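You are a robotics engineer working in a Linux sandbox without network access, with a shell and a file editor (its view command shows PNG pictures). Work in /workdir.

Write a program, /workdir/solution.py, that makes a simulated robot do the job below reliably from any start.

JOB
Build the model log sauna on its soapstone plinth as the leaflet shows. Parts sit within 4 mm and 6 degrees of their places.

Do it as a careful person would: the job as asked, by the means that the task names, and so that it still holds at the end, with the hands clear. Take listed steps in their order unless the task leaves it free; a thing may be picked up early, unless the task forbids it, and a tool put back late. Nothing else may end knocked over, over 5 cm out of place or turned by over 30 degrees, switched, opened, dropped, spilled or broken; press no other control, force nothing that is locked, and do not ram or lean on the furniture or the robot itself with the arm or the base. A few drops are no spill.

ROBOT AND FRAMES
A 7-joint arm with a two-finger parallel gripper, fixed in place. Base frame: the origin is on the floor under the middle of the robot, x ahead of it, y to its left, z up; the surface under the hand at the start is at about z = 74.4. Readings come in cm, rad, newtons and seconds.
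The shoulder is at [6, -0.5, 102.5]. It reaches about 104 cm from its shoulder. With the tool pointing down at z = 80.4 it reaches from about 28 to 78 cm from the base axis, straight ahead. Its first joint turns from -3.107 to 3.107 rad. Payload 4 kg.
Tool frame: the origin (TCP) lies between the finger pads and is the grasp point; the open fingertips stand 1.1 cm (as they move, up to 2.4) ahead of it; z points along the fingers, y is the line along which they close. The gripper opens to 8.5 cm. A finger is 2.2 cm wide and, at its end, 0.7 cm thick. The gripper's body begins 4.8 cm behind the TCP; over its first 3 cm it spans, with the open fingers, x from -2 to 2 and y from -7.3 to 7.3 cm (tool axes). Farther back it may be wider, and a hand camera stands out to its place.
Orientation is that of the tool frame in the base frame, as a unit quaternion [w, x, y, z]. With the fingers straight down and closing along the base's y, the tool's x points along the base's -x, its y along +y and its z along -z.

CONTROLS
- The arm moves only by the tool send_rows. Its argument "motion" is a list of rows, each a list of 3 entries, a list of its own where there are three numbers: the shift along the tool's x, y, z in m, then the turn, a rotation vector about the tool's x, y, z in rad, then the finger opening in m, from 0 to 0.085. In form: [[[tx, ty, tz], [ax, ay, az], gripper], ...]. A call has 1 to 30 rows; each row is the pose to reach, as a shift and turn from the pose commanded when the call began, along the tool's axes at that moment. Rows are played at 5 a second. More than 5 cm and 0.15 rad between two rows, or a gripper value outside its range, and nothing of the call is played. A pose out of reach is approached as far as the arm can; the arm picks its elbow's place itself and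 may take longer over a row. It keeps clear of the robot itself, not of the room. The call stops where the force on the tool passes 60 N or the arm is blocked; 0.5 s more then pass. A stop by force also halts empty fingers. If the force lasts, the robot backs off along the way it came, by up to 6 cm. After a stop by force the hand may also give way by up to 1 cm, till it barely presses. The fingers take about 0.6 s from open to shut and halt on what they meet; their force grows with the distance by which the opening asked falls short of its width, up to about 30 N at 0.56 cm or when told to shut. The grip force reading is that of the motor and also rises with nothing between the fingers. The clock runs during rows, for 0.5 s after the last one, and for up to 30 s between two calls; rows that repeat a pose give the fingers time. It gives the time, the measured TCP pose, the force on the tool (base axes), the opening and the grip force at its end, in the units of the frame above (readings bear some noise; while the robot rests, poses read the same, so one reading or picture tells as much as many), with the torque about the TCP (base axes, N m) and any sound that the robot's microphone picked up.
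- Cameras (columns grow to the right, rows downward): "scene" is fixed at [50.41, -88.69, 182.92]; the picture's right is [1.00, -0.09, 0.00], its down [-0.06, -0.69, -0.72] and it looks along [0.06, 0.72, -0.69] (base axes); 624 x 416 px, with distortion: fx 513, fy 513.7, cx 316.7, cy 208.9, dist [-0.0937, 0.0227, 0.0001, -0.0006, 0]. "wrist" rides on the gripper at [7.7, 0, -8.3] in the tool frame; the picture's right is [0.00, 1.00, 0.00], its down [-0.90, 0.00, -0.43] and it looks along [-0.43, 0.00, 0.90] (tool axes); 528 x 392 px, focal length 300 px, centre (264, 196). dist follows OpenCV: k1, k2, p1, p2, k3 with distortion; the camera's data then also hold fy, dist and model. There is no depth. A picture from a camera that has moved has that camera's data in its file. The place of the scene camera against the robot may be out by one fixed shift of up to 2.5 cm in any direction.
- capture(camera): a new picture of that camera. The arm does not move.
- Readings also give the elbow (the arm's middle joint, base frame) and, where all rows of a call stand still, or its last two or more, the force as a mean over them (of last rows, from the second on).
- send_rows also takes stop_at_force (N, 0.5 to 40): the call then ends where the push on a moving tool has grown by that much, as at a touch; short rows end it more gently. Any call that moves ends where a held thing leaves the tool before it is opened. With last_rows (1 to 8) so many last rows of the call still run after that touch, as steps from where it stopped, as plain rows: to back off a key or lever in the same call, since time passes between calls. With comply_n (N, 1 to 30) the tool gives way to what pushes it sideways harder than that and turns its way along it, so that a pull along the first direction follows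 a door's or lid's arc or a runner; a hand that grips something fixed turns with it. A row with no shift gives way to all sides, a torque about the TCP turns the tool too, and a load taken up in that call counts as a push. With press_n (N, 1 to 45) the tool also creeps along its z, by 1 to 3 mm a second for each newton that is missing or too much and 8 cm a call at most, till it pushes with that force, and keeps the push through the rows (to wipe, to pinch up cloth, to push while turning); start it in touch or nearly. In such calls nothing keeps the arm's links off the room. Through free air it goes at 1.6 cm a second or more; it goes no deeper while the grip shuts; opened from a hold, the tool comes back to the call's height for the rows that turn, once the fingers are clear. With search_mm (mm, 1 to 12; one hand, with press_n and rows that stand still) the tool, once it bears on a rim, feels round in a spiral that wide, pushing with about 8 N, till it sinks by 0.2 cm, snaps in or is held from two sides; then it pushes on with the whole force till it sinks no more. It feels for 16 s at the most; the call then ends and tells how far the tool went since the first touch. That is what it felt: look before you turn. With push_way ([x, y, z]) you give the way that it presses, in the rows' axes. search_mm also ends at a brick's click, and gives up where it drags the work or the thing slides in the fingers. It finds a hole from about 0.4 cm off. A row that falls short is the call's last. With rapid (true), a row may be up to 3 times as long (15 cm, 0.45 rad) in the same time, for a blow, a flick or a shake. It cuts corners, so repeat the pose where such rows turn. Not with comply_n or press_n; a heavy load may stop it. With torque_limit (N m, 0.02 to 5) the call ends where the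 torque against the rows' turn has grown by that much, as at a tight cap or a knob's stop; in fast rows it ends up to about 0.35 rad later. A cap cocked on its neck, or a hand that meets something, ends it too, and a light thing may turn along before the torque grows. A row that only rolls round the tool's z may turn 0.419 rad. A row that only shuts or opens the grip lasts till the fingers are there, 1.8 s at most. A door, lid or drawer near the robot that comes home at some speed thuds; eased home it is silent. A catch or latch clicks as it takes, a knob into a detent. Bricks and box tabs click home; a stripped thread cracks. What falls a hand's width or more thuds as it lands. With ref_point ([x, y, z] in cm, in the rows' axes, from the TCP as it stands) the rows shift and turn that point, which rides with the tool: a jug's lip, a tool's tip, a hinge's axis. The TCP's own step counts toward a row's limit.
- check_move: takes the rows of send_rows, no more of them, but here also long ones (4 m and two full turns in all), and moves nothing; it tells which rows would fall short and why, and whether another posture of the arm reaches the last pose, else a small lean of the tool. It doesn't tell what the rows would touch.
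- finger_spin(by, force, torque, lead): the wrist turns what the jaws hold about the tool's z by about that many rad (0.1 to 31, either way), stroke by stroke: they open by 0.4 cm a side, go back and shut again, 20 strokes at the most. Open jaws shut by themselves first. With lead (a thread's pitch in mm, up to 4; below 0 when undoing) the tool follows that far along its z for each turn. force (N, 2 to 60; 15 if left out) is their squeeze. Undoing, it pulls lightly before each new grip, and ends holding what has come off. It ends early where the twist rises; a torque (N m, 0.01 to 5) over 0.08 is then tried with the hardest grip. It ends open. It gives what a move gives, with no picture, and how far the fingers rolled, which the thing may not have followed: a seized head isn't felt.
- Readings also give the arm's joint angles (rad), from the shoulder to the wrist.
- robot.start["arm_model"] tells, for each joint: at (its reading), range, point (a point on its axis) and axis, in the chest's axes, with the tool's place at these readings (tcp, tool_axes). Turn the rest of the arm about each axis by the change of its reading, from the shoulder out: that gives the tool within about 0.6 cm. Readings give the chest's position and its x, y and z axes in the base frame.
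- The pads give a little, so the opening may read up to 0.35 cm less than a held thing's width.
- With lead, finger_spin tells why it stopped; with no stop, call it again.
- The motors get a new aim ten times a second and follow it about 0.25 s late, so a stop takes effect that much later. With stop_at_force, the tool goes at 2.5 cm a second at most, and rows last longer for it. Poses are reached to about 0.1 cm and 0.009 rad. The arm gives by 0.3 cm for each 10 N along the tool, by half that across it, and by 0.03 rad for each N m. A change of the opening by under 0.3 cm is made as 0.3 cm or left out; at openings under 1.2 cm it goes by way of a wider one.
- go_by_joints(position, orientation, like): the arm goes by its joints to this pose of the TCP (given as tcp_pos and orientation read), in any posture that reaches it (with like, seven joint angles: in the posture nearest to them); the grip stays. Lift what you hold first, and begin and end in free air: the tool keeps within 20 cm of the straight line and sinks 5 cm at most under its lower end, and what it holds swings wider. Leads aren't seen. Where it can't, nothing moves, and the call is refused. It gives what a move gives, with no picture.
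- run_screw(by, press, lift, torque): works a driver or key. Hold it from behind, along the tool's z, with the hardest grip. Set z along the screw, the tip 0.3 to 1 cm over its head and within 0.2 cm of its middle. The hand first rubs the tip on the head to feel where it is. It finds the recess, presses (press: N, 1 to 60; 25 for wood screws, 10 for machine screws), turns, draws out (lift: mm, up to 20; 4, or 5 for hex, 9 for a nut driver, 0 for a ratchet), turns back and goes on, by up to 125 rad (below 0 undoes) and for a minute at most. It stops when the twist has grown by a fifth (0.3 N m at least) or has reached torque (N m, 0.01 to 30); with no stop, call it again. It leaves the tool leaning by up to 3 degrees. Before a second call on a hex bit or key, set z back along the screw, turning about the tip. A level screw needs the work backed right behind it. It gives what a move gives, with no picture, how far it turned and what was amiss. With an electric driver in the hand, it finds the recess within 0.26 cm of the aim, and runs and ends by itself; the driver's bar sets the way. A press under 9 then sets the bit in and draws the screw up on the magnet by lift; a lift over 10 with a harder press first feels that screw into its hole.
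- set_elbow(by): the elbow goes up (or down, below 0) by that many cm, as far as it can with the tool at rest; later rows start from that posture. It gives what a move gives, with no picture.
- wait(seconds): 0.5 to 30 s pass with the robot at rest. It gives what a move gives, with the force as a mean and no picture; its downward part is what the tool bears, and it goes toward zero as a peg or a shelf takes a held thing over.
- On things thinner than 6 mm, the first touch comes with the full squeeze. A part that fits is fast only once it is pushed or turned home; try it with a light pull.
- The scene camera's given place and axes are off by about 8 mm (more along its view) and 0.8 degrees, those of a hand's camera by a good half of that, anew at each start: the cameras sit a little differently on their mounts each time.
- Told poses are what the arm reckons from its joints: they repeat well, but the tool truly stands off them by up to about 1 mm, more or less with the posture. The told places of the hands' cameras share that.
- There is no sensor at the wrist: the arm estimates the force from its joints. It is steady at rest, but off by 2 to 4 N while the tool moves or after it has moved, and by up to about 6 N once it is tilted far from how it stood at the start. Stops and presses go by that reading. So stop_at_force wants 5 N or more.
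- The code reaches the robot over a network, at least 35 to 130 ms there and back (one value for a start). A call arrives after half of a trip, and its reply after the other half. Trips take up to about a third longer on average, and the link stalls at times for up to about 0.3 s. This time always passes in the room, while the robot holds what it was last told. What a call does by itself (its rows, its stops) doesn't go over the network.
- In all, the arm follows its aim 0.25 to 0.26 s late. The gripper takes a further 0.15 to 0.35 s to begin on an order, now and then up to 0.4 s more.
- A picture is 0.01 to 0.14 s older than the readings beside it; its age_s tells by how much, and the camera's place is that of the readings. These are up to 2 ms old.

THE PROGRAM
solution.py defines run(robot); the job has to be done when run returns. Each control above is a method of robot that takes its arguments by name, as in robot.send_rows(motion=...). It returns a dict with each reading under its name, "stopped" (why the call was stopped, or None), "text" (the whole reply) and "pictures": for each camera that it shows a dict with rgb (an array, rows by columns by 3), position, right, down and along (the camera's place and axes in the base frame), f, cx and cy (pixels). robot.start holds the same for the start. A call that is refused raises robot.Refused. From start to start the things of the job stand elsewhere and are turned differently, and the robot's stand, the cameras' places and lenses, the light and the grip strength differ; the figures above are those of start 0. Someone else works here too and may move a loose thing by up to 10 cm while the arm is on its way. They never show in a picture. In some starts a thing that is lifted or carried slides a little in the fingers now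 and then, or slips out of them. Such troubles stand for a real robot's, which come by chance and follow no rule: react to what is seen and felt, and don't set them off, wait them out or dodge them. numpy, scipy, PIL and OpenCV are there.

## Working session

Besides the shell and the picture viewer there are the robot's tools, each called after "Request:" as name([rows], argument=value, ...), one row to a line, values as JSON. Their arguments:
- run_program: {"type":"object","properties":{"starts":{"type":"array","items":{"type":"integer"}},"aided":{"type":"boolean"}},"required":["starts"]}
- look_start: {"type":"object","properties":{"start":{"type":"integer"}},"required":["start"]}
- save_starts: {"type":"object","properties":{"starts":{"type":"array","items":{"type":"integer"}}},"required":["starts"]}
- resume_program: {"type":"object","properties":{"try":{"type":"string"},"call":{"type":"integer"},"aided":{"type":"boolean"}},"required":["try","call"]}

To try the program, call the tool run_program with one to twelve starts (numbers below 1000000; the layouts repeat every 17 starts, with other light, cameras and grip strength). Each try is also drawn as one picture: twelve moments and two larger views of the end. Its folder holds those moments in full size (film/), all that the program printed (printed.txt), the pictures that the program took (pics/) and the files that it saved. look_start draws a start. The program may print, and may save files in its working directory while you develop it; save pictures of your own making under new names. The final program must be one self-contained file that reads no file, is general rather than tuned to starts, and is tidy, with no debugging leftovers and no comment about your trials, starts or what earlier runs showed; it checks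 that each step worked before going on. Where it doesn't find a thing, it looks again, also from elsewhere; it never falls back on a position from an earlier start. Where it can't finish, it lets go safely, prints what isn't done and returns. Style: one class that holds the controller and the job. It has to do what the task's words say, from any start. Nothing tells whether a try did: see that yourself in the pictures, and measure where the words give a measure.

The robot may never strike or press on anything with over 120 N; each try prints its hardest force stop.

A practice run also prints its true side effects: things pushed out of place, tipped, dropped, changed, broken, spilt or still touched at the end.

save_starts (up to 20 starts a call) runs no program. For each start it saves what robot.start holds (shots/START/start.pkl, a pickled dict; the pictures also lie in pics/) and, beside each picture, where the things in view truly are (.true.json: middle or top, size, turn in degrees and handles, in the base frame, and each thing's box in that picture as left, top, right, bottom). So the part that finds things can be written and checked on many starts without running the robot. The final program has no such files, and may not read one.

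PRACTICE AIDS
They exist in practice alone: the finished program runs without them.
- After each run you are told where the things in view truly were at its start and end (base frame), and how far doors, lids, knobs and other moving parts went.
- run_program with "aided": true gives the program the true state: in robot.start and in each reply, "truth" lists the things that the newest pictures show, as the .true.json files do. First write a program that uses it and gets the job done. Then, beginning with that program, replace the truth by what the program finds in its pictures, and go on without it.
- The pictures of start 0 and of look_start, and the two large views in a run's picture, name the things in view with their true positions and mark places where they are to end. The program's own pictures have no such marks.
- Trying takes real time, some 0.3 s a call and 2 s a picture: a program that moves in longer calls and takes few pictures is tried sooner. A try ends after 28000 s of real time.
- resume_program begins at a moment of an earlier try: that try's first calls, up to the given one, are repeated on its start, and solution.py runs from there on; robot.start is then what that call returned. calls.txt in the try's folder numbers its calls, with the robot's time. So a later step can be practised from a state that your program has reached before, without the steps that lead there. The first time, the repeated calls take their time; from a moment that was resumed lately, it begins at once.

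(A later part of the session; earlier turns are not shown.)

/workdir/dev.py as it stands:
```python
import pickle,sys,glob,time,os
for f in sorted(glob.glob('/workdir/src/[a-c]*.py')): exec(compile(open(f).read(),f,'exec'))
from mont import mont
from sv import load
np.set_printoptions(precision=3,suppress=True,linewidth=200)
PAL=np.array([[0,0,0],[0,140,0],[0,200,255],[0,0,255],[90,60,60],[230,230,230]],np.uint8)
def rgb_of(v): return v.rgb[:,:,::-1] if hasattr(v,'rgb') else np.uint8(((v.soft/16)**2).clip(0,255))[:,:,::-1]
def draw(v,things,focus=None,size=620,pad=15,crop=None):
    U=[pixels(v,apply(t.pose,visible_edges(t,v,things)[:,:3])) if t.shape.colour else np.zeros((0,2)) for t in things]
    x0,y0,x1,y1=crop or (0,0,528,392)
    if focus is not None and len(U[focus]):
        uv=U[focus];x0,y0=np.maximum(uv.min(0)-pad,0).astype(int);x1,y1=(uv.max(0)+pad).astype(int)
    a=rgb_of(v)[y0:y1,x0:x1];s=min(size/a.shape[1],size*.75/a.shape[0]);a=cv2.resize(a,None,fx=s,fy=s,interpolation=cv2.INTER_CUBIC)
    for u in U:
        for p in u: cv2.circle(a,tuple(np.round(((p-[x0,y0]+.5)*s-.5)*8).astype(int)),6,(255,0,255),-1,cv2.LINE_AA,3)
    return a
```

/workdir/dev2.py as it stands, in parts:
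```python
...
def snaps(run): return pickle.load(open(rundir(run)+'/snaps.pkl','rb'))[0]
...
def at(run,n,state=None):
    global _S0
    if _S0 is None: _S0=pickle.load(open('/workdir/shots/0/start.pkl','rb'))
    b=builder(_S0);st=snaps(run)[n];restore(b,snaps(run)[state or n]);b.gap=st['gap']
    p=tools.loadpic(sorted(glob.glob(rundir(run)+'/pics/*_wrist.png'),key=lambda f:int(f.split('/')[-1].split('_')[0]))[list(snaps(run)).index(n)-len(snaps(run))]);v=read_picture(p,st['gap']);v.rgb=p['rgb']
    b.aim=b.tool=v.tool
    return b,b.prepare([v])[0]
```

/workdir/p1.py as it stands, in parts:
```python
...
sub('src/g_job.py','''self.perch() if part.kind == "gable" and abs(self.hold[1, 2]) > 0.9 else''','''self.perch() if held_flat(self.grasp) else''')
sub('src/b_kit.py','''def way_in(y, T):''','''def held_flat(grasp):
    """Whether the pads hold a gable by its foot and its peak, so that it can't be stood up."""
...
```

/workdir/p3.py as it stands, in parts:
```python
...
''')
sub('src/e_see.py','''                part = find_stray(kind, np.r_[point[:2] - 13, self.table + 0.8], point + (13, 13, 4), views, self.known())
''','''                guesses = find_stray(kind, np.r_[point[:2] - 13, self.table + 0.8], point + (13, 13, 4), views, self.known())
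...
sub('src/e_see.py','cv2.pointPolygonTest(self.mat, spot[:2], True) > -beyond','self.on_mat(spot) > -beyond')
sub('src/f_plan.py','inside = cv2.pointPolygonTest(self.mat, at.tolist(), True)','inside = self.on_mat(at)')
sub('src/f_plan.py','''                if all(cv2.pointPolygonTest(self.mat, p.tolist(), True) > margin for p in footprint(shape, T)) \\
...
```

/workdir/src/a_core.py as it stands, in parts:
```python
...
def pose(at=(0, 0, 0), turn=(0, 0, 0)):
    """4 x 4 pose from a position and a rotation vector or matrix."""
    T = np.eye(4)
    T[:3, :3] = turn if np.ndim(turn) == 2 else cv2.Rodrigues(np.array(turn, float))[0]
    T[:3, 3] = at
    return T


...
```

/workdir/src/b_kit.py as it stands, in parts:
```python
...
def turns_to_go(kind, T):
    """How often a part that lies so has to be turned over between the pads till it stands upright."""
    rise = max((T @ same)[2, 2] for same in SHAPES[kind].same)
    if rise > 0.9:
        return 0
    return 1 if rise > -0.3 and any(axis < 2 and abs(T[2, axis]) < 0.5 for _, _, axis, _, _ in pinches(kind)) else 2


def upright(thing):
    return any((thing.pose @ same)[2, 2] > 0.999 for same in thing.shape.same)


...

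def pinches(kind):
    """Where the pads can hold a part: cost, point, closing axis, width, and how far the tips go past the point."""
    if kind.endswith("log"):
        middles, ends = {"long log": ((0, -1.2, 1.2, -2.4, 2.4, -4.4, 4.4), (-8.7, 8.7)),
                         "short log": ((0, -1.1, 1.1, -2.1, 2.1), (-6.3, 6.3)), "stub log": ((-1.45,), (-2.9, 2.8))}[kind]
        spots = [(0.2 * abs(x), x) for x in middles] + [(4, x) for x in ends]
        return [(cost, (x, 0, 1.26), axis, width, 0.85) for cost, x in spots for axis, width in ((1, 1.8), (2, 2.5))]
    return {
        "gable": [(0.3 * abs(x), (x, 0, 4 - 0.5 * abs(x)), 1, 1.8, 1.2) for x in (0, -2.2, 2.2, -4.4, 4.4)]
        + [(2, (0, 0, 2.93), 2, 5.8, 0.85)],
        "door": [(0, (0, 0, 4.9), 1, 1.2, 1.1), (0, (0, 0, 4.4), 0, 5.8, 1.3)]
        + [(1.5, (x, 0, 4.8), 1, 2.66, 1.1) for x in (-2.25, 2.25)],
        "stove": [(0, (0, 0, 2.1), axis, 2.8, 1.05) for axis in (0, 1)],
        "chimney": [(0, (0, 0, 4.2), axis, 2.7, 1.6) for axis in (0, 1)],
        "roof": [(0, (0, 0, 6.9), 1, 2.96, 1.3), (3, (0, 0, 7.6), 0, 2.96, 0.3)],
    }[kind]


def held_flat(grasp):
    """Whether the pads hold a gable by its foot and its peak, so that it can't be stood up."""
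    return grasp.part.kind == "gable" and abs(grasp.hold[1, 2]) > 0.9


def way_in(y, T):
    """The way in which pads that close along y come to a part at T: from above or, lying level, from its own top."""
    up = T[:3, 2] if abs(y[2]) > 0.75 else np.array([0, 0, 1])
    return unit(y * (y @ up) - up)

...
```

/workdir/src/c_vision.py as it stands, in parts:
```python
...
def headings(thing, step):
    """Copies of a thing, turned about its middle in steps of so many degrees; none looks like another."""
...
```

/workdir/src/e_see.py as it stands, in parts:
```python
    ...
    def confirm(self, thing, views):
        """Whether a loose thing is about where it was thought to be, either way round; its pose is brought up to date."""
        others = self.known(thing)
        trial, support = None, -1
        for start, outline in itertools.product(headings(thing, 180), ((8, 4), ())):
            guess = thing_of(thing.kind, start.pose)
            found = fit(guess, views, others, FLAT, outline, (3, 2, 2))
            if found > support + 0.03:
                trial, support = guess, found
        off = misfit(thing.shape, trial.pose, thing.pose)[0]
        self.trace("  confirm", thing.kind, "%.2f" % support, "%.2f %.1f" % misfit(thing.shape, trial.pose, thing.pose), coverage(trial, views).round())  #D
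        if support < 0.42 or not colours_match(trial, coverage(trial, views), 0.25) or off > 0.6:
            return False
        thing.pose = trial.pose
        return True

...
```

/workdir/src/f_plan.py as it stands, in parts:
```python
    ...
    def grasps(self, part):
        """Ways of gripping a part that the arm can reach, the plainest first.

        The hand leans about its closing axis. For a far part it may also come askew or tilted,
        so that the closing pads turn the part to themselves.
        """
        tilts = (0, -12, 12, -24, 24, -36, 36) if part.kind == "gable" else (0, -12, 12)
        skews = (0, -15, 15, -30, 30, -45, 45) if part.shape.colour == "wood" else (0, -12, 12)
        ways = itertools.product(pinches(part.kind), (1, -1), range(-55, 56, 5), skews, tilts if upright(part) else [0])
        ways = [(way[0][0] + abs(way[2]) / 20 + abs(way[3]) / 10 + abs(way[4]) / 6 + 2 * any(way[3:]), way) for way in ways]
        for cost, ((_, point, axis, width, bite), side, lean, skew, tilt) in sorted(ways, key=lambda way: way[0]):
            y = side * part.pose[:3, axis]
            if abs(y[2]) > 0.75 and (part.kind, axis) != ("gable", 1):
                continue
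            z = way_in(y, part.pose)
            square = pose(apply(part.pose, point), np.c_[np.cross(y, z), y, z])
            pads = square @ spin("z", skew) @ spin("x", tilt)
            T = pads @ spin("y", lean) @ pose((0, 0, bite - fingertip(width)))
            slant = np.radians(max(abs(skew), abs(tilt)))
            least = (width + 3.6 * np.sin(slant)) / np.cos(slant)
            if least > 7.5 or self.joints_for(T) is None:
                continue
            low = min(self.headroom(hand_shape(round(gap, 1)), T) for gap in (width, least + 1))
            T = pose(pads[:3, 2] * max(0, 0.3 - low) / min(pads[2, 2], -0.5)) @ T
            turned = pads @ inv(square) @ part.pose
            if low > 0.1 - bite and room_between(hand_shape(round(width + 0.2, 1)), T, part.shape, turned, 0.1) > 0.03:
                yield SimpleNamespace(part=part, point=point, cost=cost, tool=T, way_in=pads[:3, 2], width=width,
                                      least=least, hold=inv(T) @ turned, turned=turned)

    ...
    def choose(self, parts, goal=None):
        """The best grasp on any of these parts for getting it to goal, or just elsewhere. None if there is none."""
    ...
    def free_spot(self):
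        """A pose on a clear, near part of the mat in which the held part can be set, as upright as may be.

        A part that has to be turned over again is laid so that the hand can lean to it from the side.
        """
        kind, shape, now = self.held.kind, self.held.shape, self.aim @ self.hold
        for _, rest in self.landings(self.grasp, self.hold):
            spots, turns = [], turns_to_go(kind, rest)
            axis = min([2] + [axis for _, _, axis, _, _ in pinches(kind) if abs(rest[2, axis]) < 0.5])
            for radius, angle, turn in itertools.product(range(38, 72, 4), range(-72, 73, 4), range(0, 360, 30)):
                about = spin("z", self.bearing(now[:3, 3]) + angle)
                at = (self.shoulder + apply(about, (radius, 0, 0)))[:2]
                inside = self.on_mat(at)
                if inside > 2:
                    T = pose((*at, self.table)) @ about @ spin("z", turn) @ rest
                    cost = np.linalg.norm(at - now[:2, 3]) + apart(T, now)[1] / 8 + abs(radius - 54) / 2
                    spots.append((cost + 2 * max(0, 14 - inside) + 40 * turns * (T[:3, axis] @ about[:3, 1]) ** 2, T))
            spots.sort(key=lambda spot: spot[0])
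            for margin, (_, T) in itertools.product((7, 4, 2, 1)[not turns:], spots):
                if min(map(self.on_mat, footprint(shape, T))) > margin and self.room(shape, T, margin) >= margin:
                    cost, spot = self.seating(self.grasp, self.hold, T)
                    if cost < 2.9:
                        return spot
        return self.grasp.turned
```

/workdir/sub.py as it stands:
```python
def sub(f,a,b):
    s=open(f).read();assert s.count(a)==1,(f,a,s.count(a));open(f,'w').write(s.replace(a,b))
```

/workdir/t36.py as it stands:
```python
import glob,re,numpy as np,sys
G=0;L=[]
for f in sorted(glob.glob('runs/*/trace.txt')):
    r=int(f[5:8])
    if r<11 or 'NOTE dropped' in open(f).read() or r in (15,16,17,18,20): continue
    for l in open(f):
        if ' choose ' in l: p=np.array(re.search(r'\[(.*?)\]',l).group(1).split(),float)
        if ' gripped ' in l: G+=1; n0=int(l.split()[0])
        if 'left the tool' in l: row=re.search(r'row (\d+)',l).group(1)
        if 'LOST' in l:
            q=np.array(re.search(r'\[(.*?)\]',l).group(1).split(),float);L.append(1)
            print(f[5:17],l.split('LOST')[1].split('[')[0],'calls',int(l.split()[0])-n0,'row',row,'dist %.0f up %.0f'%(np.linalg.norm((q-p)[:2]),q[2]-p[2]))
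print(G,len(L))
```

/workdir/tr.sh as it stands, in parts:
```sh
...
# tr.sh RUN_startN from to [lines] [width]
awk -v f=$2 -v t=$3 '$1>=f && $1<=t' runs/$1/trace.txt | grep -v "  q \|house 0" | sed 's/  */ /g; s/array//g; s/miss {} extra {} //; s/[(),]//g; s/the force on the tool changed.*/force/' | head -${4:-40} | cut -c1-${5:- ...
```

```bash
cd /workdir && for s in 105 118; do echo == $s; awk '/dropped stub/{f=1} f' runs/020_start$s/trace.txt | grep "LOST\|NOTE\|park\|MOVED\|choose\|play\|gap\|gripped\|confirm" | grep -v "missed" | sed 's/array//g; s/[(),]//g; s/  */ /g; s/the force on the tool changed.*/force/' | cut -c1-120 | head -30; done; grep -h "60 N\|passes\|passed" runs/020_start105/trace.txt | cut -c1-200
```

```text
== 105
 269 NOTE dropped stub log 4 0.51 9 cm to go
 269 LOST stub log [38.35 30.38 87.54] 0.59
 305 NOTE posture
 307 choose stub log [65.06 42.47 74.04] cost 1.04 2.80 3.4 [ 1.76 -0. 2.55] [-0.02 0.26 -0.97]
 309 confirm stub log 0.77 0.03 0.2 [ 0. 0. 16. 0. 0. 0.]
 312 gap 1.79 23.2 [ 0.14 -0.09 -0.18] [ 0.62 1.22 0.31 0.69 -0.57 1.18 -1.84]
 313 gripped 0.51 0.79 0.00 [-0.07 -0. 0.18]
 325 choose stub log [51.01 53.62 74.04] cost 0.79 2.94 3.4 [ 1.66 -0. 2.62] [-0.17 0.04 -0.98]
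 328 confirm stub log 0.81 0.07 0.0 [ 0. 0. 16. 0. 0. 0.]
 331 gap 1.79 22.9 [-0.04 0.05 -0.02] [ 0.83 1.34 0.09 0.38 -0.24 1.52 -1. ]
 332 gripped 0.56 0.73 0.00 [ 0.04 -0. 0.04]
 342 choose long log [35.65 66.38 74.04] cost 0.48 0.81 3.4 [ 2.4 -0. 2.83] [ 0. 0. -1.]
 345 confirm long log 0.74 0.07 0.1 [ 0. 0. 38. 0. 0. 0.]
 348 gap 1.79 22.5 [-0.06 -0.05 -0.02] [ 1.06 1.34 -0.33 0.4 0.33 1.42 1.23]
 349 gripped 0.43 0.66 0.00 [ 0.01 -0. 0.05]
 360 choose short log [11.06 49.99 74.04] cost 0.00 0.06 3.4 [0. 0. 2.83] [ 0. 0. -1.]
 362 confirm short log 0.69 0.05 0.0 [ 0. 0. 29. 0. 0. 0.]
 365 gap 1.79 22.9 [ 0.04 -0.03 -0.01] [ 1.62 0.8 0.25 1.66 -0.27 0.72 -2.16]
 366 gripped 0.49 0.74 0.00 [-0.02 0. -0.01]
 376 choose short log [26.66 43.31 74.04] cost 0.42 1.05 3.4 [2.1 0. 2.83] [ 0. 0. -1.]
 378 confirm short log 0.75 0.10 0.1 [ 0. 0. 31. 0. 0. 0.]
 381 gap 1.79 22.2 [ 0.04 -0.05 0.04] [ 0.77 0.82 -0.49 1.75 0.56 0.72 0.75]
 382 gripped 0.44 0.63 0.00 [-0.1 -0. -0.04]
 392 choose stub log [26.27 68.54 74.04] cost 6.00 8.87 2.7 [-1.08 0. 4.64] [-0.5 0.41 -0.77]
 394 confirm stub log 0.81 0.12 0.3 [ 0. 0. 10. 0. 0. 2.]
 397 gap 1.79 22.7 [-0.01 0.01 -0.02] [ 0.87 1.22 -0.2 0.93 -0.6 1.04 -1.3 ]
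 398 gripped 0.38 0.42 0.00 [0.04 0. 0.02]
 400 park [41.49 55.64 74.04] [0. 0. 1.]
 409 choose stub log [41.49 55.64 74.04] cost 0.29 1.34 3.4 [-1.45 -0. 2.83] [ 0. 0. -1.]
 412 confirm stub log 0.78 0.04 0.0 [ 0. 0. 15. 0. 0. 0.]
== 118
 206 NOTE dropped stub log 4 0.42 11 cm to go
 206 LOST stub log [49.55 31.11 87.46] 0.58
 253 choose stub log [48.92 48.71 73.4 ] cost 1.04 2.83 3.4 [ 1.76 -0. 2.55] [-0.07 0.25 -0.97]
 256 confirm stub log 0.74 0.02 0.0 [ 0. 0. 16. 0. 0. 0.]
 259 gap 1.79 36.1 [ 0.04 -0.11 0.1 ] [ 0.72 1.02 -0.07 1.17 -0.22 0.84 -1.92]
 260 gripped 0.42 0.68 0.00 [-0.08 -0. -0.08]
 271 choose stub log [53.9 65.76 73.4 ] cost 2.79 4.88 3.4 [-2.23 0. 1.54] [ 0.76 -0.05 -0.64]
 274 confirm stub log 0.85 0.03 0.0 [ 0. 0. 16. 0. 0. 0.]
 277 gap 1.79 35.9 [-0.14 0.04 0.22] [ 1.23 1.48 0.06 0.42 0.88 1.13 -1.64]
 278 gripped 0.39 0.72 0.00 [ 0.18 -0. -0.17]
 280 park [ 9.82 53.87 73.4 ] [0. 0. 1.]
 291 choose stub log [ 9.71 53.97 73.4 ] cost 1.04 2.76 3.4 [1.76 0. 2.55] [ 0.26 -0.02 -0.97]
 294 confirm stub log 0.73 0.06 0.1 [ 0. 0. 16. 0. 0. 0.]
 297 gap 1.79 35.9 [ 0.04 -0.04 0.01] [ 1.21 1.07 -0.81 1.47 1.07 1.17 0.72]
 298 gripped 0.50 0.69 0.00 [-0.06 0. -0.02]
 310 choose long log [30.54 57.68 73.4 ] cost 0.24 0.55 3.4 [ 1.2 -0. 2.83] [ 0. 0. -1.]
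 313 confirm long log 0.73 0.05 0.0 [ 0. 0. 41. 0. 0. 0.]
 316 gap 1.79 35.7 [-0.02 0.03 0.02] [ 0.83 1.16 -0.77 1.11 0.78 1.15 0.7 ]
 317 gripped 0.45 0.68 0.00 [0.01 0. 0.01]
 329 choose short log [23.9 49.13 73.4 ] cost 0.00 1.39 2.7 [ 0. -0. 2.83] [ 0. 0. -1.]
 331 confirm short log 0.79 0.05 0.1 [ 0. 0. 29. 0. 0. 0.]
 334 gap 1.79 36.0 [ 0.03 -0.05 0.06] [ 1.13 0.85 -0.14 1.57 0.16 0.73 -2.12]
 335 gripped 0.52 0.72 0.00 [-0.03 0. -0.04]
 347 choose short log [31.04 29.29 73.4 ] cost 0.42 2.57 2.7 [2.1 0. 2.83] [ 0. 0. -1.]
 349 confirm short log 0.82 0.05 0.3 [ 0. 0. 31. 0. 0. 0.]
 352 gap 1.79 35.7 [ 0.07 0.07 -0.06] [ 0.81 0.67 -0.14 2.05 0.2 0.44 -1.97]
 353 gripped 0.47 0.64 0.00 [-0.05 0. 0.06]
 365 choose stub log [30.78 23.73 73.4 ] cost 0.29 1.33 3.4 [-1.45 -0. 2.83] [ 0. 0. -1.]
 367 confirm stub log 0.77 0.04 0.2 [ 0. 0. 15. 0. 0. 0.]
 370 gap 1.79 36.1 [ 0.12 0.06 -0.11] [ 0.24 0.81 -0.83 2.17 1.06 0.66 0.48]
 843   play 1.28 1.1 stopped in row 2: the force on the tool passed its limit at 60 N (the readings are from after the stop); the commanded pose is now the measured one []
```

```bash
cd /workdir && sed -i 's/^G=0/row=0;G=0/' t36.py && python3 t36.py; for s in 105 118; do echo == $s; awk '/dropped stub/{f=1} /dropped gable/{f=0} f' runs/020_start$s/trace.txt | grep -B3 "LOST\|NOTE\|MOVED\|play" | grep -v "  q \|^--\|house\|posture" | sed 's/array//g; s/[(),]//g; s/  */ /g; s/the force on the tool changed.*/force/; s/miss {} extra {}//' | cut -c1-130 | head -38; done
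```

```text
011_start116  stub log  calls 2 row 0 dist 4 up 9
013_start124  short log  calls 1 row 0 dist 2 up 7
013_start124  short log  calls 2 row 0 dist 7 up 8
014_start136  stub log  calls 2 row 0 dist 37 up 11
014_start136  stub log  calls 3 row 0 dist 2 up 8
014_start136  gable  calls 1 row 0 dist 0 up 10
014_start137  door  calls 2 row 0 dist 23 up 14
014_start137  short log  calls 1 row 0 dist 0 up 7
014_start137  short log  calls 1 row 0 dist 0 up 7
019_start136  gable  calls 1 row 5 dist 0 up 10
019_start201  short log  calls 2 row 10 dist 12 up 9
019_start201  stub log  calls 3 row 16 dist 31 up 6
019_start201  stub log  calls 1 row 5 dist 3 up 6
019_start202  long log  calls 1 row 5 dist 3 up 7
019_start203  short log  calls 1 row 5 dist 0 up 7
019_start203  short log  calls 3 row 10 dist 8 up 10
019_start205  stub log  calls 2 row 4 dist 2 up 9
019_start207  door  calls 1 row 5 dist 0 up 10
019_start207  long log  calls 3 row 8 dist 16 up 7
019_start207  long log  calls 2 row 6 dist 6 up 9
019_start207  long log  calls 1 row 5 dist 0 up 7
019_start207  long log  calls 2 row 17 dist 18 up 11
971 22
== 105
 269 NOTE dropped stub log 4 0.51 9 cm to go
 269 LOST stub log [38.35 30.38 87.54] 0.59
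 300 stock 16  ['stub log' [39.01 32.15 74.94] [0. 1. 0.]]
 305 stock 18  ['stub log' [38.96 32.18 74.94] [0. 1. 0.]]
 427 choose stub log [38.96 32.18 74.94] cost 8.54 34.05 8.5 [-0.77 1.26 2.96] [ 0.57 0.08 -0.82]
 430 confirm stub log 0.64 0.10 0.2 [ 0. 0. 20. 0. 0. 0.]
 433 gap 4.12 22.7 [-0.02 0.03 -0.13] [ 1.15 0.74 -0.02 2.29 1.97 0.57 0.18]
 434 MOVED
 437 NOTE missed
 473 choose stub log [39.2 32.03 74.94] cost 10.75 37.44 6.6 [ 1.96 -1.26 3.8 ] [ 0.57 -0.06 -0.82]
 476 confirm stub log 0.57 0.09 0.1 [ 0. 0. 17. 0. 0. 0.]
 479 play 0.58 0.5 None []
 479 gap 1.68 0.4 [-0.07 -0.11 -0.56] [ 1.82 0.91 0.82 2.17 -0.13 0.11 -1.26]
 480 MOVED
 481 play 0.82 0.7 None []
 482 play 0.82 0.7 None []
 483 NOTE missed
 519 choose stub log [40.02 31.87 74.94] cost 8.54 35.44 8.5 [-0.77 1.26 2.96] [ 0.57 0.02 -0.82]
 521 confirm stub log 0.73 0.05 0.0 [ 0. 0. 20. 0. 0. 0.]
 524 play 1.13 0.8 None []
 524 gap 2.6 23.3 [-0.39 0.26 -1.02] [ 1.16 0.72 -0.02 2.22 1.72 0.57 0.33]
 525 gripped 0.13 0.17 0.12 [ 0.38 -0. 1.02]
 525 MOVED
 526 play 0.56 0.5 None []
 527 play 1.10 0.3 None []
 528 NOTE missed
 564 choose stub log [40.82 31.14 74.94] cost 8.54 37.95 8.5 [-0.77 1.26 2.96] [ 0.57 0.06 -0.82]
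 566 confirm stub log 0.77 0.05 0.0 [ 0. 0. 20. 0. 0. 0.]
 569 play 1.17 0.5 None []
 569 gap 2.8 22.5 [-0.22 0.39 -1.09] [1.17 0.71 0.05 2.27 1.91 0.51 0.23]
 570 gripped 0.07 0.16 0.09 [0.22 0. 1.1 ]
 570 MOVED
 571 play 0.59 0.4 None []
 572 play 1.18 0.8 None []
 573 NOTE missed
 609 choose stub log [41.3 30.48 74.94] cost 12.00 35.60 8.5 [ 2.85 -1.26 0.68] [-0.06 0.5 -0.87]
 612 confirm stub log 0.77 0.06 0.1 [ 0. 0. 22. 0. 0. 0.]
 615 play 1.23 0.9 None []
== 118
 206 NOTE dropped stub log 4 0.42 11 cm to go
 206 LOST stub log [49.55 31.11 87.46] 0.58
 398 down True [0.03 0. 0.12] 0.32 [-0.7 -0.7 3.2]
 399 hold 0.59 [0. 0.] 0.0
 403 placed stub log 0.57 0.37 0.5
 403 NOTE second look
 447 choose stub log [50.6 50.25 77. ] cost 9.04 14.47 7.7 [1.92 0. 1.43] [ 0.68 0.21 -0.71]
 450 confirm stub log 0.41 0.21 0.7 [0. 0. 9. 0. 0. 0.]
 450 NOTE missed
 487 choose stub log [49.3 48.15 77. ] cost 7.54 12.97 5.8 [1.92 0. 1.7 ] [ 0.66 0.25 -0.71]
 489 confirm stub log 0.46 0.02 1.8 [ 0. 0. 16. 0. 0. 0.]
 492 gap 2.5 35.1 [0.02 0.02 0.02] [ 0.69 1.01 -0.63 1.75 1.93 0.95 0.91]
 493 MOVED
 496 NOTE missed
 530 stock 16  ['stub log' [50.78 50.16 77. ] [1. 0. 0.]]
 535 stock 18  ['stub log' [49.28 48.21 77. ] [-1. 0. 0.]]
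 537 choose stub log [49.28 48.21 77. ] cost 7.54 12.97 5.8 [-1.92 -0. 1.7 ] [ 0.14 0.69 -0.71]
 539 confirm stub log 0.58 0.06 0.1 [0. 0. 8. 0. 0. 0.]
 542 gap 2.5 35.4 [ 0.03 -0.1 -0.02] [ 0.14 1.06 -0.75 1.74 -0.4 -0.04 1.37]
 543 MOVED
 546 NOTE missed
 583 choose stub log [50.83 50.07 77. ] cost 9.54 14.70 7.7 [ 1.91 -0. 1.77] [ 0.82 0.03 -0.57]
 586 confirm stub log 0.66 0.05 2.7 [ 0. 0. 11. 0. 0. 0.]
 589 gap 2.62 35.6 [-0.03 -0.06 -0.07] [ 1.79 1.34 1.01 1.67 -0.19 0.15 -1.26]
 590 MOVED
 593 NOTE missed
 630 choose stub log [49.18 48.23 77. ] cost 7.54 12.97 5.8 [-1.92 -0. 1.7 ] [ 0.65 0.27 -0.71]
 633 confirm stub log 0.57 0.03 2.7 [0. 0. 8. 0. 0. 0.]
 636 gap 2.5 35.8 [ 0.01 -0.07 -0.11] [ 1.51 0.98 0.69 1.8 -0.33 -0.07 -0.56]
 637 MOVED
 640 NOTE missed
 715 choose stub log [46.58 45.19 77. ] cost 9.04 14.47 7.7 [ 0.13 -0. -0.35] [ 0.71 0.04 -0.71]
 718 confirm stub log 0.64 0.06 0.4 [0. 0. 8. 0. 0. 0.]
 721 gap 2.62 35.6 [-0.03 -0.01 -0.03] [ 1.71 1.15 0.88 1.75 -0.19 0.17 -1.11]
 722 MOVED
 725 NOTE missed
 854 gap 2.56 36.1 [ 0.06 -0.02 -0.02] [ 0.71 1.29 0.5 0.74 -1.05 1.53 -0.96]
 855 gripped 0.23 0.59 0.00 [-0.06 0. 0.04]
```

```bash
cd /workdir && for s in 105 110 111 113 118 103 106 132; do echo == $s; awk '/dropped roof/{f=1} /dropped chim/{f=0} f' runs/020_start$s/trace.txt | grep -v "  q \|^--\|posture\|dropped\| gap \|hold" | sed 's/array//g; s/[(),]//g; s/  */ /g; s/the force on the tool changed.*/force/; s/miss {} extra {}//' | cut -c1-150 | head -9; done
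```

```text
== 105
1505 LOST roof [52.45 32.71 97.41] 1.71
1532 stock 14 miss {} extra {'lump': 1} ['roof' [75.17 4.22 81.89] [-0. 0. -1.] 'lump' [ 41.75 107.5 74.04] [0. 0. 1.]]
1536 stock 16 miss {} extra {'lump': 1} ['roof' [75.21 4.2 81.89] [-0. 0. -1.] 'lump' [ 41.75 107.5 74.04] [0. 0. 1.]]
1541 stock 18 miss {} extra {'lump': 1} ['roof' [75.17 4.17 81.89] [-0. 0. -1.] 'lump' [ 41.75 107.5 74.04] [0. 0. 1.]]
1569 stock 14  ['roof' [75.17 4.16 81.89] [-0. 0. -1.]]
1573 stock 16  ['roof' [75.16 4.16 81.89] [-0. 0. -1.]]
1578 stock 18  ['roof' [75.16 4.16 81.89] [-0. 0. -1.]]
1606 stock 14  ['roof' [75.19 4.13 81.89] [-0. 0. -1.]]
1610 stock 16  ['roof' [75.2 4.14 81.89] [-0. 0. -1.]]
== 110
 674 LOST roof [ 65.1 9.09 101.68] 1.71
 706 stock 16 miss {'roof': 1} extra {'lump': 1} ['lump' [70.74 7.25 74.01] [0. 0. 1.]]
 710 stock 18 miss {'roof': 1} extra {'lump': 1} ['lump' [70.92 7.37 74.01] [0. 0. 1.]]
 715 stock 20 miss {'roof': 1} extra {'lump': 1} ['lump' [70.86 7.62 74.01] [0. 0. 1.]]
 730 NOTE hunt roof lump 7 None
 745 NOTE hunt roof plinth 7 None
 760 NOTE hunt roof roof 7 None
 793 stock 16 miss {'roof': 1} extra {'lump': 1} ['lump' [70.94 7.4 74.01] [0. 0. 1.]]
 798 stock 18 miss {'roof': 1} extra {'lump': 1} ['lump' [70.86 7.38 74.01] [0. 0. 1.]]
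== 111
 804 LOST roof [69.78 24.65 97.01] 1.8
 834 stock 15 miss {'roof': 1} extra {'lump': 1} ['lump' [70.1 21.9 74.56] [0. 0. 1.]]
 838 stock 17 miss {'roof': 1} extra {'lump': 1} ['lump' [69.74 21.97 74.56] [0. 0. 1.]]
 843 stock 19 miss {'roof': 1} extra {'lump': 1} ['lump' [70.15 21.66 74.56] [0. 0. 1.]]
 858 NOTE hunt roof lump 7 [71.58 22.92 82.79] [-0. 0.64 0.77] [0.26 0.74]
 888 stock 15 miss {'roof': 1} extra {'lump': 1} ['lump' [70.12 22.04 74.56] [0. 0. 1.]]
 892 stock 17 miss {'roof': 1} extra {'lump': 1} ['lump' [69.79 21.98 74.56] [0. 0. 1.]]
 897 stock 19 miss {'roof': 1} extra {'lump': 1} ['lump' [70.09 21.65 74.56] [0. 0. 1.]]
 912 NOTE hunt roof lump 7 [71.57 22.92 82.8 ] [ 0. -0.64 0.77] [0.25 0.72]
== 113
 685 LOST roof [36.94 40.41 98.47] 1.8
 716 stock 16 miss {'roof': 1} extra {'lump': 1} ['lump' [50.75 18.96 73.63] [0. 0. 1.]]
 721 stock 18 miss {'roof': 1} extra {'lump': 1} ['lump' [50.71 19.01 73.63] [0. 0. 1.]]
 726 stock 20 miss {'roof': 1} extra {'lump': 1} ['lump' [50.65 18.99 73.63] [0. 0. 1.]]
 741 NOTE hunt roof lump 7 [49.63 21.26 77.26] [-0. -0.73 -0.68] [0.12 0.55]
 773 stock 16 miss {'roof': 1} extra {'lump': 1} ['lump' [50.63 19.21 73.63] [0. 0. 1.]]
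 778 stock 18 miss {'roof': 1} extra {'lump': 1} ['lump' [50.67 19.24 73.63] [0. 0. 1.]]
 783 stock 20 miss {'roof': 1} extra {'lump': 1} ['lump' [50.55 19.2 73.63] [0. 0. 1.]]
 798 NOTE hunt roof lump 7 [49.61 21.28 77.29] [-0. -0.73 -0.68] [0.13 0.58]
== 118
1176 LOST roof [ 64.93 24.58 100.75] 1.79
1203 stock 14 miss {'roof': 1 'chimney': 1} extra {'lump': 1} ['lump' [72.55 19.06 73.4 ] [0. 0. 1.]]
1207 stock 16 miss {'roof': 1 'chimney': 1} extra {'lump': 1} ['lump' [72.47 19.04 73.4 ] [0. 0. 1.]]
1212 stock 18 miss {'roof': 1 'chimney': 1} extra {'lump': 1} ['lump' [72.52 19.01 73.4 ] [0. 0. 1.]]
1227 NOTE hunt roof lump 7 [72.83 18.72 77.99] [-0. -0.08 1. ] [0.31 0.8 ]
1227 NOTE hunt chimney lump 7 [81.48 32.22 77.91] [ 0.92 0.39 -0.04] [0.06 0.46]
1227 choose roof [72.55 18.9 74.08] cost 0.00 5.00 4.6 [ 0.01 -0. 7.96] [-0.07 0.05 -1. ]
1229 confirm roof 0.88 0.01 0.0 [ 0. 0. 0. 0. 378. 16.]
1233 gripped 0.58 0.69 0.00 [ 0. -0. -0.1]
== 103
 781 LOST roof [73.83 14.82 85.74] 1.73
 792 play 0.52 0.5 None []
 809 stock 14  []
 813 stock 16  []
 818 stock 18  []
 818 choose roof [77.38 15.94 73.33] cost 0.50 0.52 4.6 [1.2 0. 7.85] [ 0.11 -0.13 -0.98]
 820 confirm roof 0.80 0.02 0.0 [ 0. 0. 0. 0. 361. 14.]
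 824 gripped 0.50 0.68 0.00 [-0.09 0. 0.02]
 831 down True [0.01 0.03 0.03] 0.18 [-0.4 -0.3 0.2]
== 106
 592 LOST roof [57.52 17.52 99.16] 1.8
 624 stock 16 miss {'roof': 1} extra {'lump': 1} ['lump' [71.53 20.28 73.88] [0. 0. 1.]]
 629 stock 18 miss {'roof': 1} extra {'lump': 1} ['lump' [71.53 20.28 73.88] [0. 0. 1.]]
 634 stock 20 miss {'roof': 1} extra {'lump': 1} ['lump' [71.45 20.43 73.88] [0. 0. 1.]]
 649 NOTE hunt roof lump 7 [71.9 20.36 78.43] [-0. 0.08 1. ] [0.37 0.83]
 651 choose roof [71.59 20.26 74.51] cost 3.00 8.00 4.6 [-0.64 0. 9.63] [ 0. -0. -1.]
 653 confirm roof 0.90 0.03 0.1 [ 0. 0. 0. 0. 400. 3.]
 657 gripped 0.64 0.77 0.00 [-0.06 -0. 0.02]
 659 park [75.74 6.3 73.88] [0. 0. 1.]
== 132
 789 LOST roof [ 58.92 21.04 100.09] 1.72
 816 stock 14 miss {'roof': 1} extra {'lump': 1} ['lump' [61.46 16.5 74.81] [0. 0. 1.]]
 820 stock 16 miss {'roof': 1} extra {'lump': 1} ['lump' [61.63 16.87 74.81] [0. 0. 1.]]
 825 stock 18 miss {'roof': 1} extra {'lump': 1} ['lump' [61.2 16.7 74.81] [0. 0. 1.]]
 840 NOTE hunt roof lump 7 [62.09 15.91 83.05] [ 0. -0.65 0.76] [0.18 0.57]
 840 choose roof [60.7 18.06 80.08] cost 0.00 5.00 4.6 [-0.01 0. 7.96] [-0.35 0.55 -0.76]
 843 confirm roof 0.70 0.07 0.2 [ 0. 0. 0. 0. 381. 10.]
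 847 gripped 0.54 0.43 0.00 [-0.16 -0. 0.03]
 849 park [67. 11.11 74.81] [0. 0. 1.]
```

```bash
cd /workdir && cp -r src src_020 && cat > p5.py <<'E'
from sub import sub
# closing axes as vectors, more pinches
s=open('src/b_kit.py').read()
a=s.index('def pinches(kind):');b=s.index('def held_flat')
s=s[:a]+'''def pinches(kind):
    """Where the pads can hold a part: cost, point, closing axis, width, and how far the tips go past the point."""
    X, Y, Z = np.eye(3)
    if kind.endswith("log"):
        middles, ends = {"long log": ((0, -1.2, 1.2, -2.4, 2.4, -4.4, 4.4), (-8.7, 8.7)),
                         "short log": ((0, -1.1, 1.1, -2.1, 2.1), (-6.3, 6.3)), "stub log": ((-1.45,), (-2.9, 2.8))}[kind]
        spots = [(0.2 * abs(x), x) for x in middles] + [(4, x) for x in ends]
        across = [(cost, (x, 0, 1.26), axis, width, 0.85) for cost, x in spots for axis, width in ((Y, 1.8), (Z, 2.5))]
        return across + [(6, (0, 0, 1.26), X, 7.2, 0.6)] * (kind == "stub log")
    return {
        "gable": [(0.3 * abs(x), (x, 0, 4 - 0.5 * abs(x)), Y, 1.8, 1.2) for x in (0, -2.2, 2.2, -4.4, 4.4)]
        + [(2, (0, 0, 2.93), Z, 5.8, 0.85)],
        "door": [(0, (0, 0, 4.9), Y, 1.2, 1.1), (0, (0, 0, 4.4), X, 5.8, 1.3), (3, (0, 0, 3.21), Z, 6.4, 0.85)]
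        + [(1.5, (x, 0, 4.8), Y, 2.66, 1.1) for x in (-2.25, 2.25)],
        "stove": [(0, (0, 0, 2.1), axis, 2.8, 1.05) for axis in (X, Y)],
        "chimney": [(0, (0, 0, 4.2), axis, 2.7, 1.6) for axis in (X, Y)],
        "roof": [(0, (0, 0, 6.9), Y, 2.96, 1.3), (3, (0, 0, 7.6), X, 2.96, 0.3)]
        + [(8, (0, 6 * s, 1.53), 0.523 * s * Y + 0.852 * Z, 0.6, 1.3) for s in (1, -1)],
    }[kind]


def level_axes(kind, T):
    """The closing axes by which a part that lies so can be taken from above; those that can stand it up come first."""
    return sorted((axis for _, _, axis, _, _ in pinches(kind) if abs(T[2, :3] @ axis) < 0.5), key=lambda axis: axis[2])


'''+s[b:]
open('src/b_kit.py','w').write(s)
sub('src/b_kit.py','any(axis < 2 and abs(T[2, axis]) < 0.5 for _, _, axis, _, _ in pinches(kind))','any(axis[2] == 0 for axis in level_axes(kind, T))')
sub('src/f_plan.py','''        skews = (0, -15, 15, -30, 30, -45, 45) if part.shape.colour == "wood" else (0, -12, 12)
''','''        lengthy = part.shape.colour == "wood" and abs(part.pose[2, 0]) < 0.5
        skews = (0, -15, 15, -30, 30, -45, 45) if lengthy else (0, -12, 12)
''')
sub('src/f_plan.py','''            y = side * part.pose[:3, axis]
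            if abs(y[2]) > 0.75 and (part.kind, axis) != ("gable", 1):
''','''            y = side * part.pose[:3, :3] @ axis
            if abs(y[2]) > 0.75 and (part.kind, axis[1]) != ("gable", 1):
''')
sub('src/f_plan.py','''            spots, turns = [], turns_to_go(kind, rest)
            axis = min([2] + [axis for _, _, axis, _, _ in pinches(kind) if abs(rest[2, axis]) < 0.5])
''','''            spots, turns, axes = [], turns_to_go(kind, rest), level_axes(kind, rest)[:1]
''')
sub('src/f_plan.py','''                    spots.append((cost + 2 * max(0, 14 - inside) + 40 * turns * (T[:3, axis] @ about[:3, 1]) ** 2, T))
''','''                    cost += 40 * turns * sum((about[:3, 1] @ T[:3, :3] @ axis) ** 2 for axis in axes)
                    spots.append((cost + 2 * max(0, 14 - inside), T))
''')
sub('src/e_see.py','''        for start, outline in itertools.product(headings(thing, 180), ((8, 4), ())):''','''        for start, outline in itertools.product(headings(thing, 180) if thing.kind == "stub log" else [thing], ((8, 4), ())):''')
sub('src/e_see.py','''"""Whether a loose thing is about where it was thought to be, either way round; its pose is brought up to date."""''','''"""Whether a loose thing is about where it was thought to be (a stub either way round); updates its pose."""''')
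E
python3 p5.py; grep -h " gap " runs/020*/trace.txt | awk '{print $3}' | sort -n | head -3; grep -h LOST runs/019*/trace.txt | awk '{print $NF}' | sort -n | head -2; cat > t37.py <<'E'
from dev2 import *
import time
for r,n,k in ((111,860,'roof'),(113,745,'roof'),(105,1545,'roof'),(114,130,'door'),(117,154,'stove'),(105,430,'stub log'),(118,450,'stub log')):
    run='020_start%d'%r;n=[m for m in snaps(run) if m>=n][0];b,v=at(run,n);b.verbose=1;print('==',r,k)
    parts=[t for t in b.loose if t.kind==k and not upright(t)]
    for i in range(4):
        t0=time.time();g=b.choose(parts)
        if not g or upright(g.part): break
        b.grasp,b.held,b.hold,b.aim=g,g.part,g.hold,g.tool;b.loose.remove(g.part)
        g.part.pose=b.free_spot();b.loose.append(g.part);b.held=None
        print('   w',g.width,'room %.2f'%g.room,'->',g.part.pose[:3,3],g.part.pose[2,:3],'%.1fs'%(time.time()-t0))
E
python3 t37.py
```

```text
0.6
0.65
1.2
0.55
0.55
== 111 roof
== 113 roof
choose roof [51.032 18.757 79.936] cost 9.75 23.67 2.2 [2.469 4.438 4.654] [-0.421 -0.422 -0.803]
   w 0.6 room 0.60 -> [55.269 16.848 83.627] [1. 0. 0.] 0.4s
choose roof [55.269 16.848 83.627] cost 2.00 7.64 4.6 [-5.286  0.     5.491] [ 0.511 -0.39  -0.766]
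   w 2.96 room 0.60 -> [57.092 17.471 73.627] [0. 0. 1.] 0.3s
choose roof [57.092 17.471 73.627] cost 0.00 0.00 4.6 [0.    0.    7.956] [ 0.  0. -1.]
== 105 roof
== 114 door
choose door [45.702 36.653 76.495] cost 6.45 26.00 8.5 [0.    3.21  0.944] [ 0.07   0.052 -0.996]
   w 6.4 room 0.11 -> [68.124 22.506 75.134] [ 0. -1.  0.] 3.3s
choose door [68.124 22.506 75.134] cost 2.00 7.64 7.4 [2.938 0.    3.981] [ 0.248 -0.593 -0.766]
   w 5.8 room 0.60 -> [68.05  22.479 73.804] [0. 0. 1.] 0.3s
choose door [68.05  22.479 73.804] cost 0.00 0.00 2.8 [-0.    -0.     6.226] [ 0.  0. -1.]
== 117 stove
choose stove [50.031 30.718 77.363] cost 2.50 31.52 3.7 [1.294 0.    2.972] [ 0.656 -0.396 -0.643]
   w 2.8 room -0.42 -> [60.87  18.786 74.67 ] [0. 0. 1.] 1.0s
choose stove [60.87  18.786 74.67 ] cost 0.00 0.00 4.4 [0.    0.    3.418] [ 0.  0. -1.]
== 105 stub log
choose stub log [38.96  32.181 74.941] cost 6.00 19.47 8.5 [1.26  0.    0.968] [ 0.  0. -1.]
   w 7.2 room 0.44 -> [27.569 46.309 74.941] [0. 1. 0.] 3.2s
choose stub log [27.569 46.309 74.941] cost 0.29 13.29 4.1 [ 1.45  -1.26   1.787] [ 0. -0. -1.]
   w 2.5 room 0.60 -> [25.964 45.849 74.941] [0. 1. 0.] 1.9s
choose stub log [25.964 45.849 74.941] cost 0.29 13.29 4.1 [ 1.45  -1.26   1.787] [ 0. -0. -1.]
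   w 2.5 room 0.60 -> [24.803 46.337 74.941] [0. 1. 0.] 1.8s
choose stub log [24.803 46.337 74.941] cost 0.29 13.29 4.1 [ 1.45  -1.26   1.787] [ 0. -0. -1.]
   w 2.5 room 0.60 -> [27.897 46.155 74.941] [0. 1. 0.] 0.6s
== 118 stub log
choose stub log [50.599 50.253 77.004] cost 9.45 14.88 4.2 [-1.089 -0.     4.438] [ 0.191  0.681 -0.707]
   w 1.8 room 0.60 -> [20.928 47.709 73.404] [0. 0. 1.] 1.2s
choose stub log [20.928 47.709 73.404] cost 0.29 0.29 3.4 [-1.45   0.     2.827] [ 0.  0. -1.]
```

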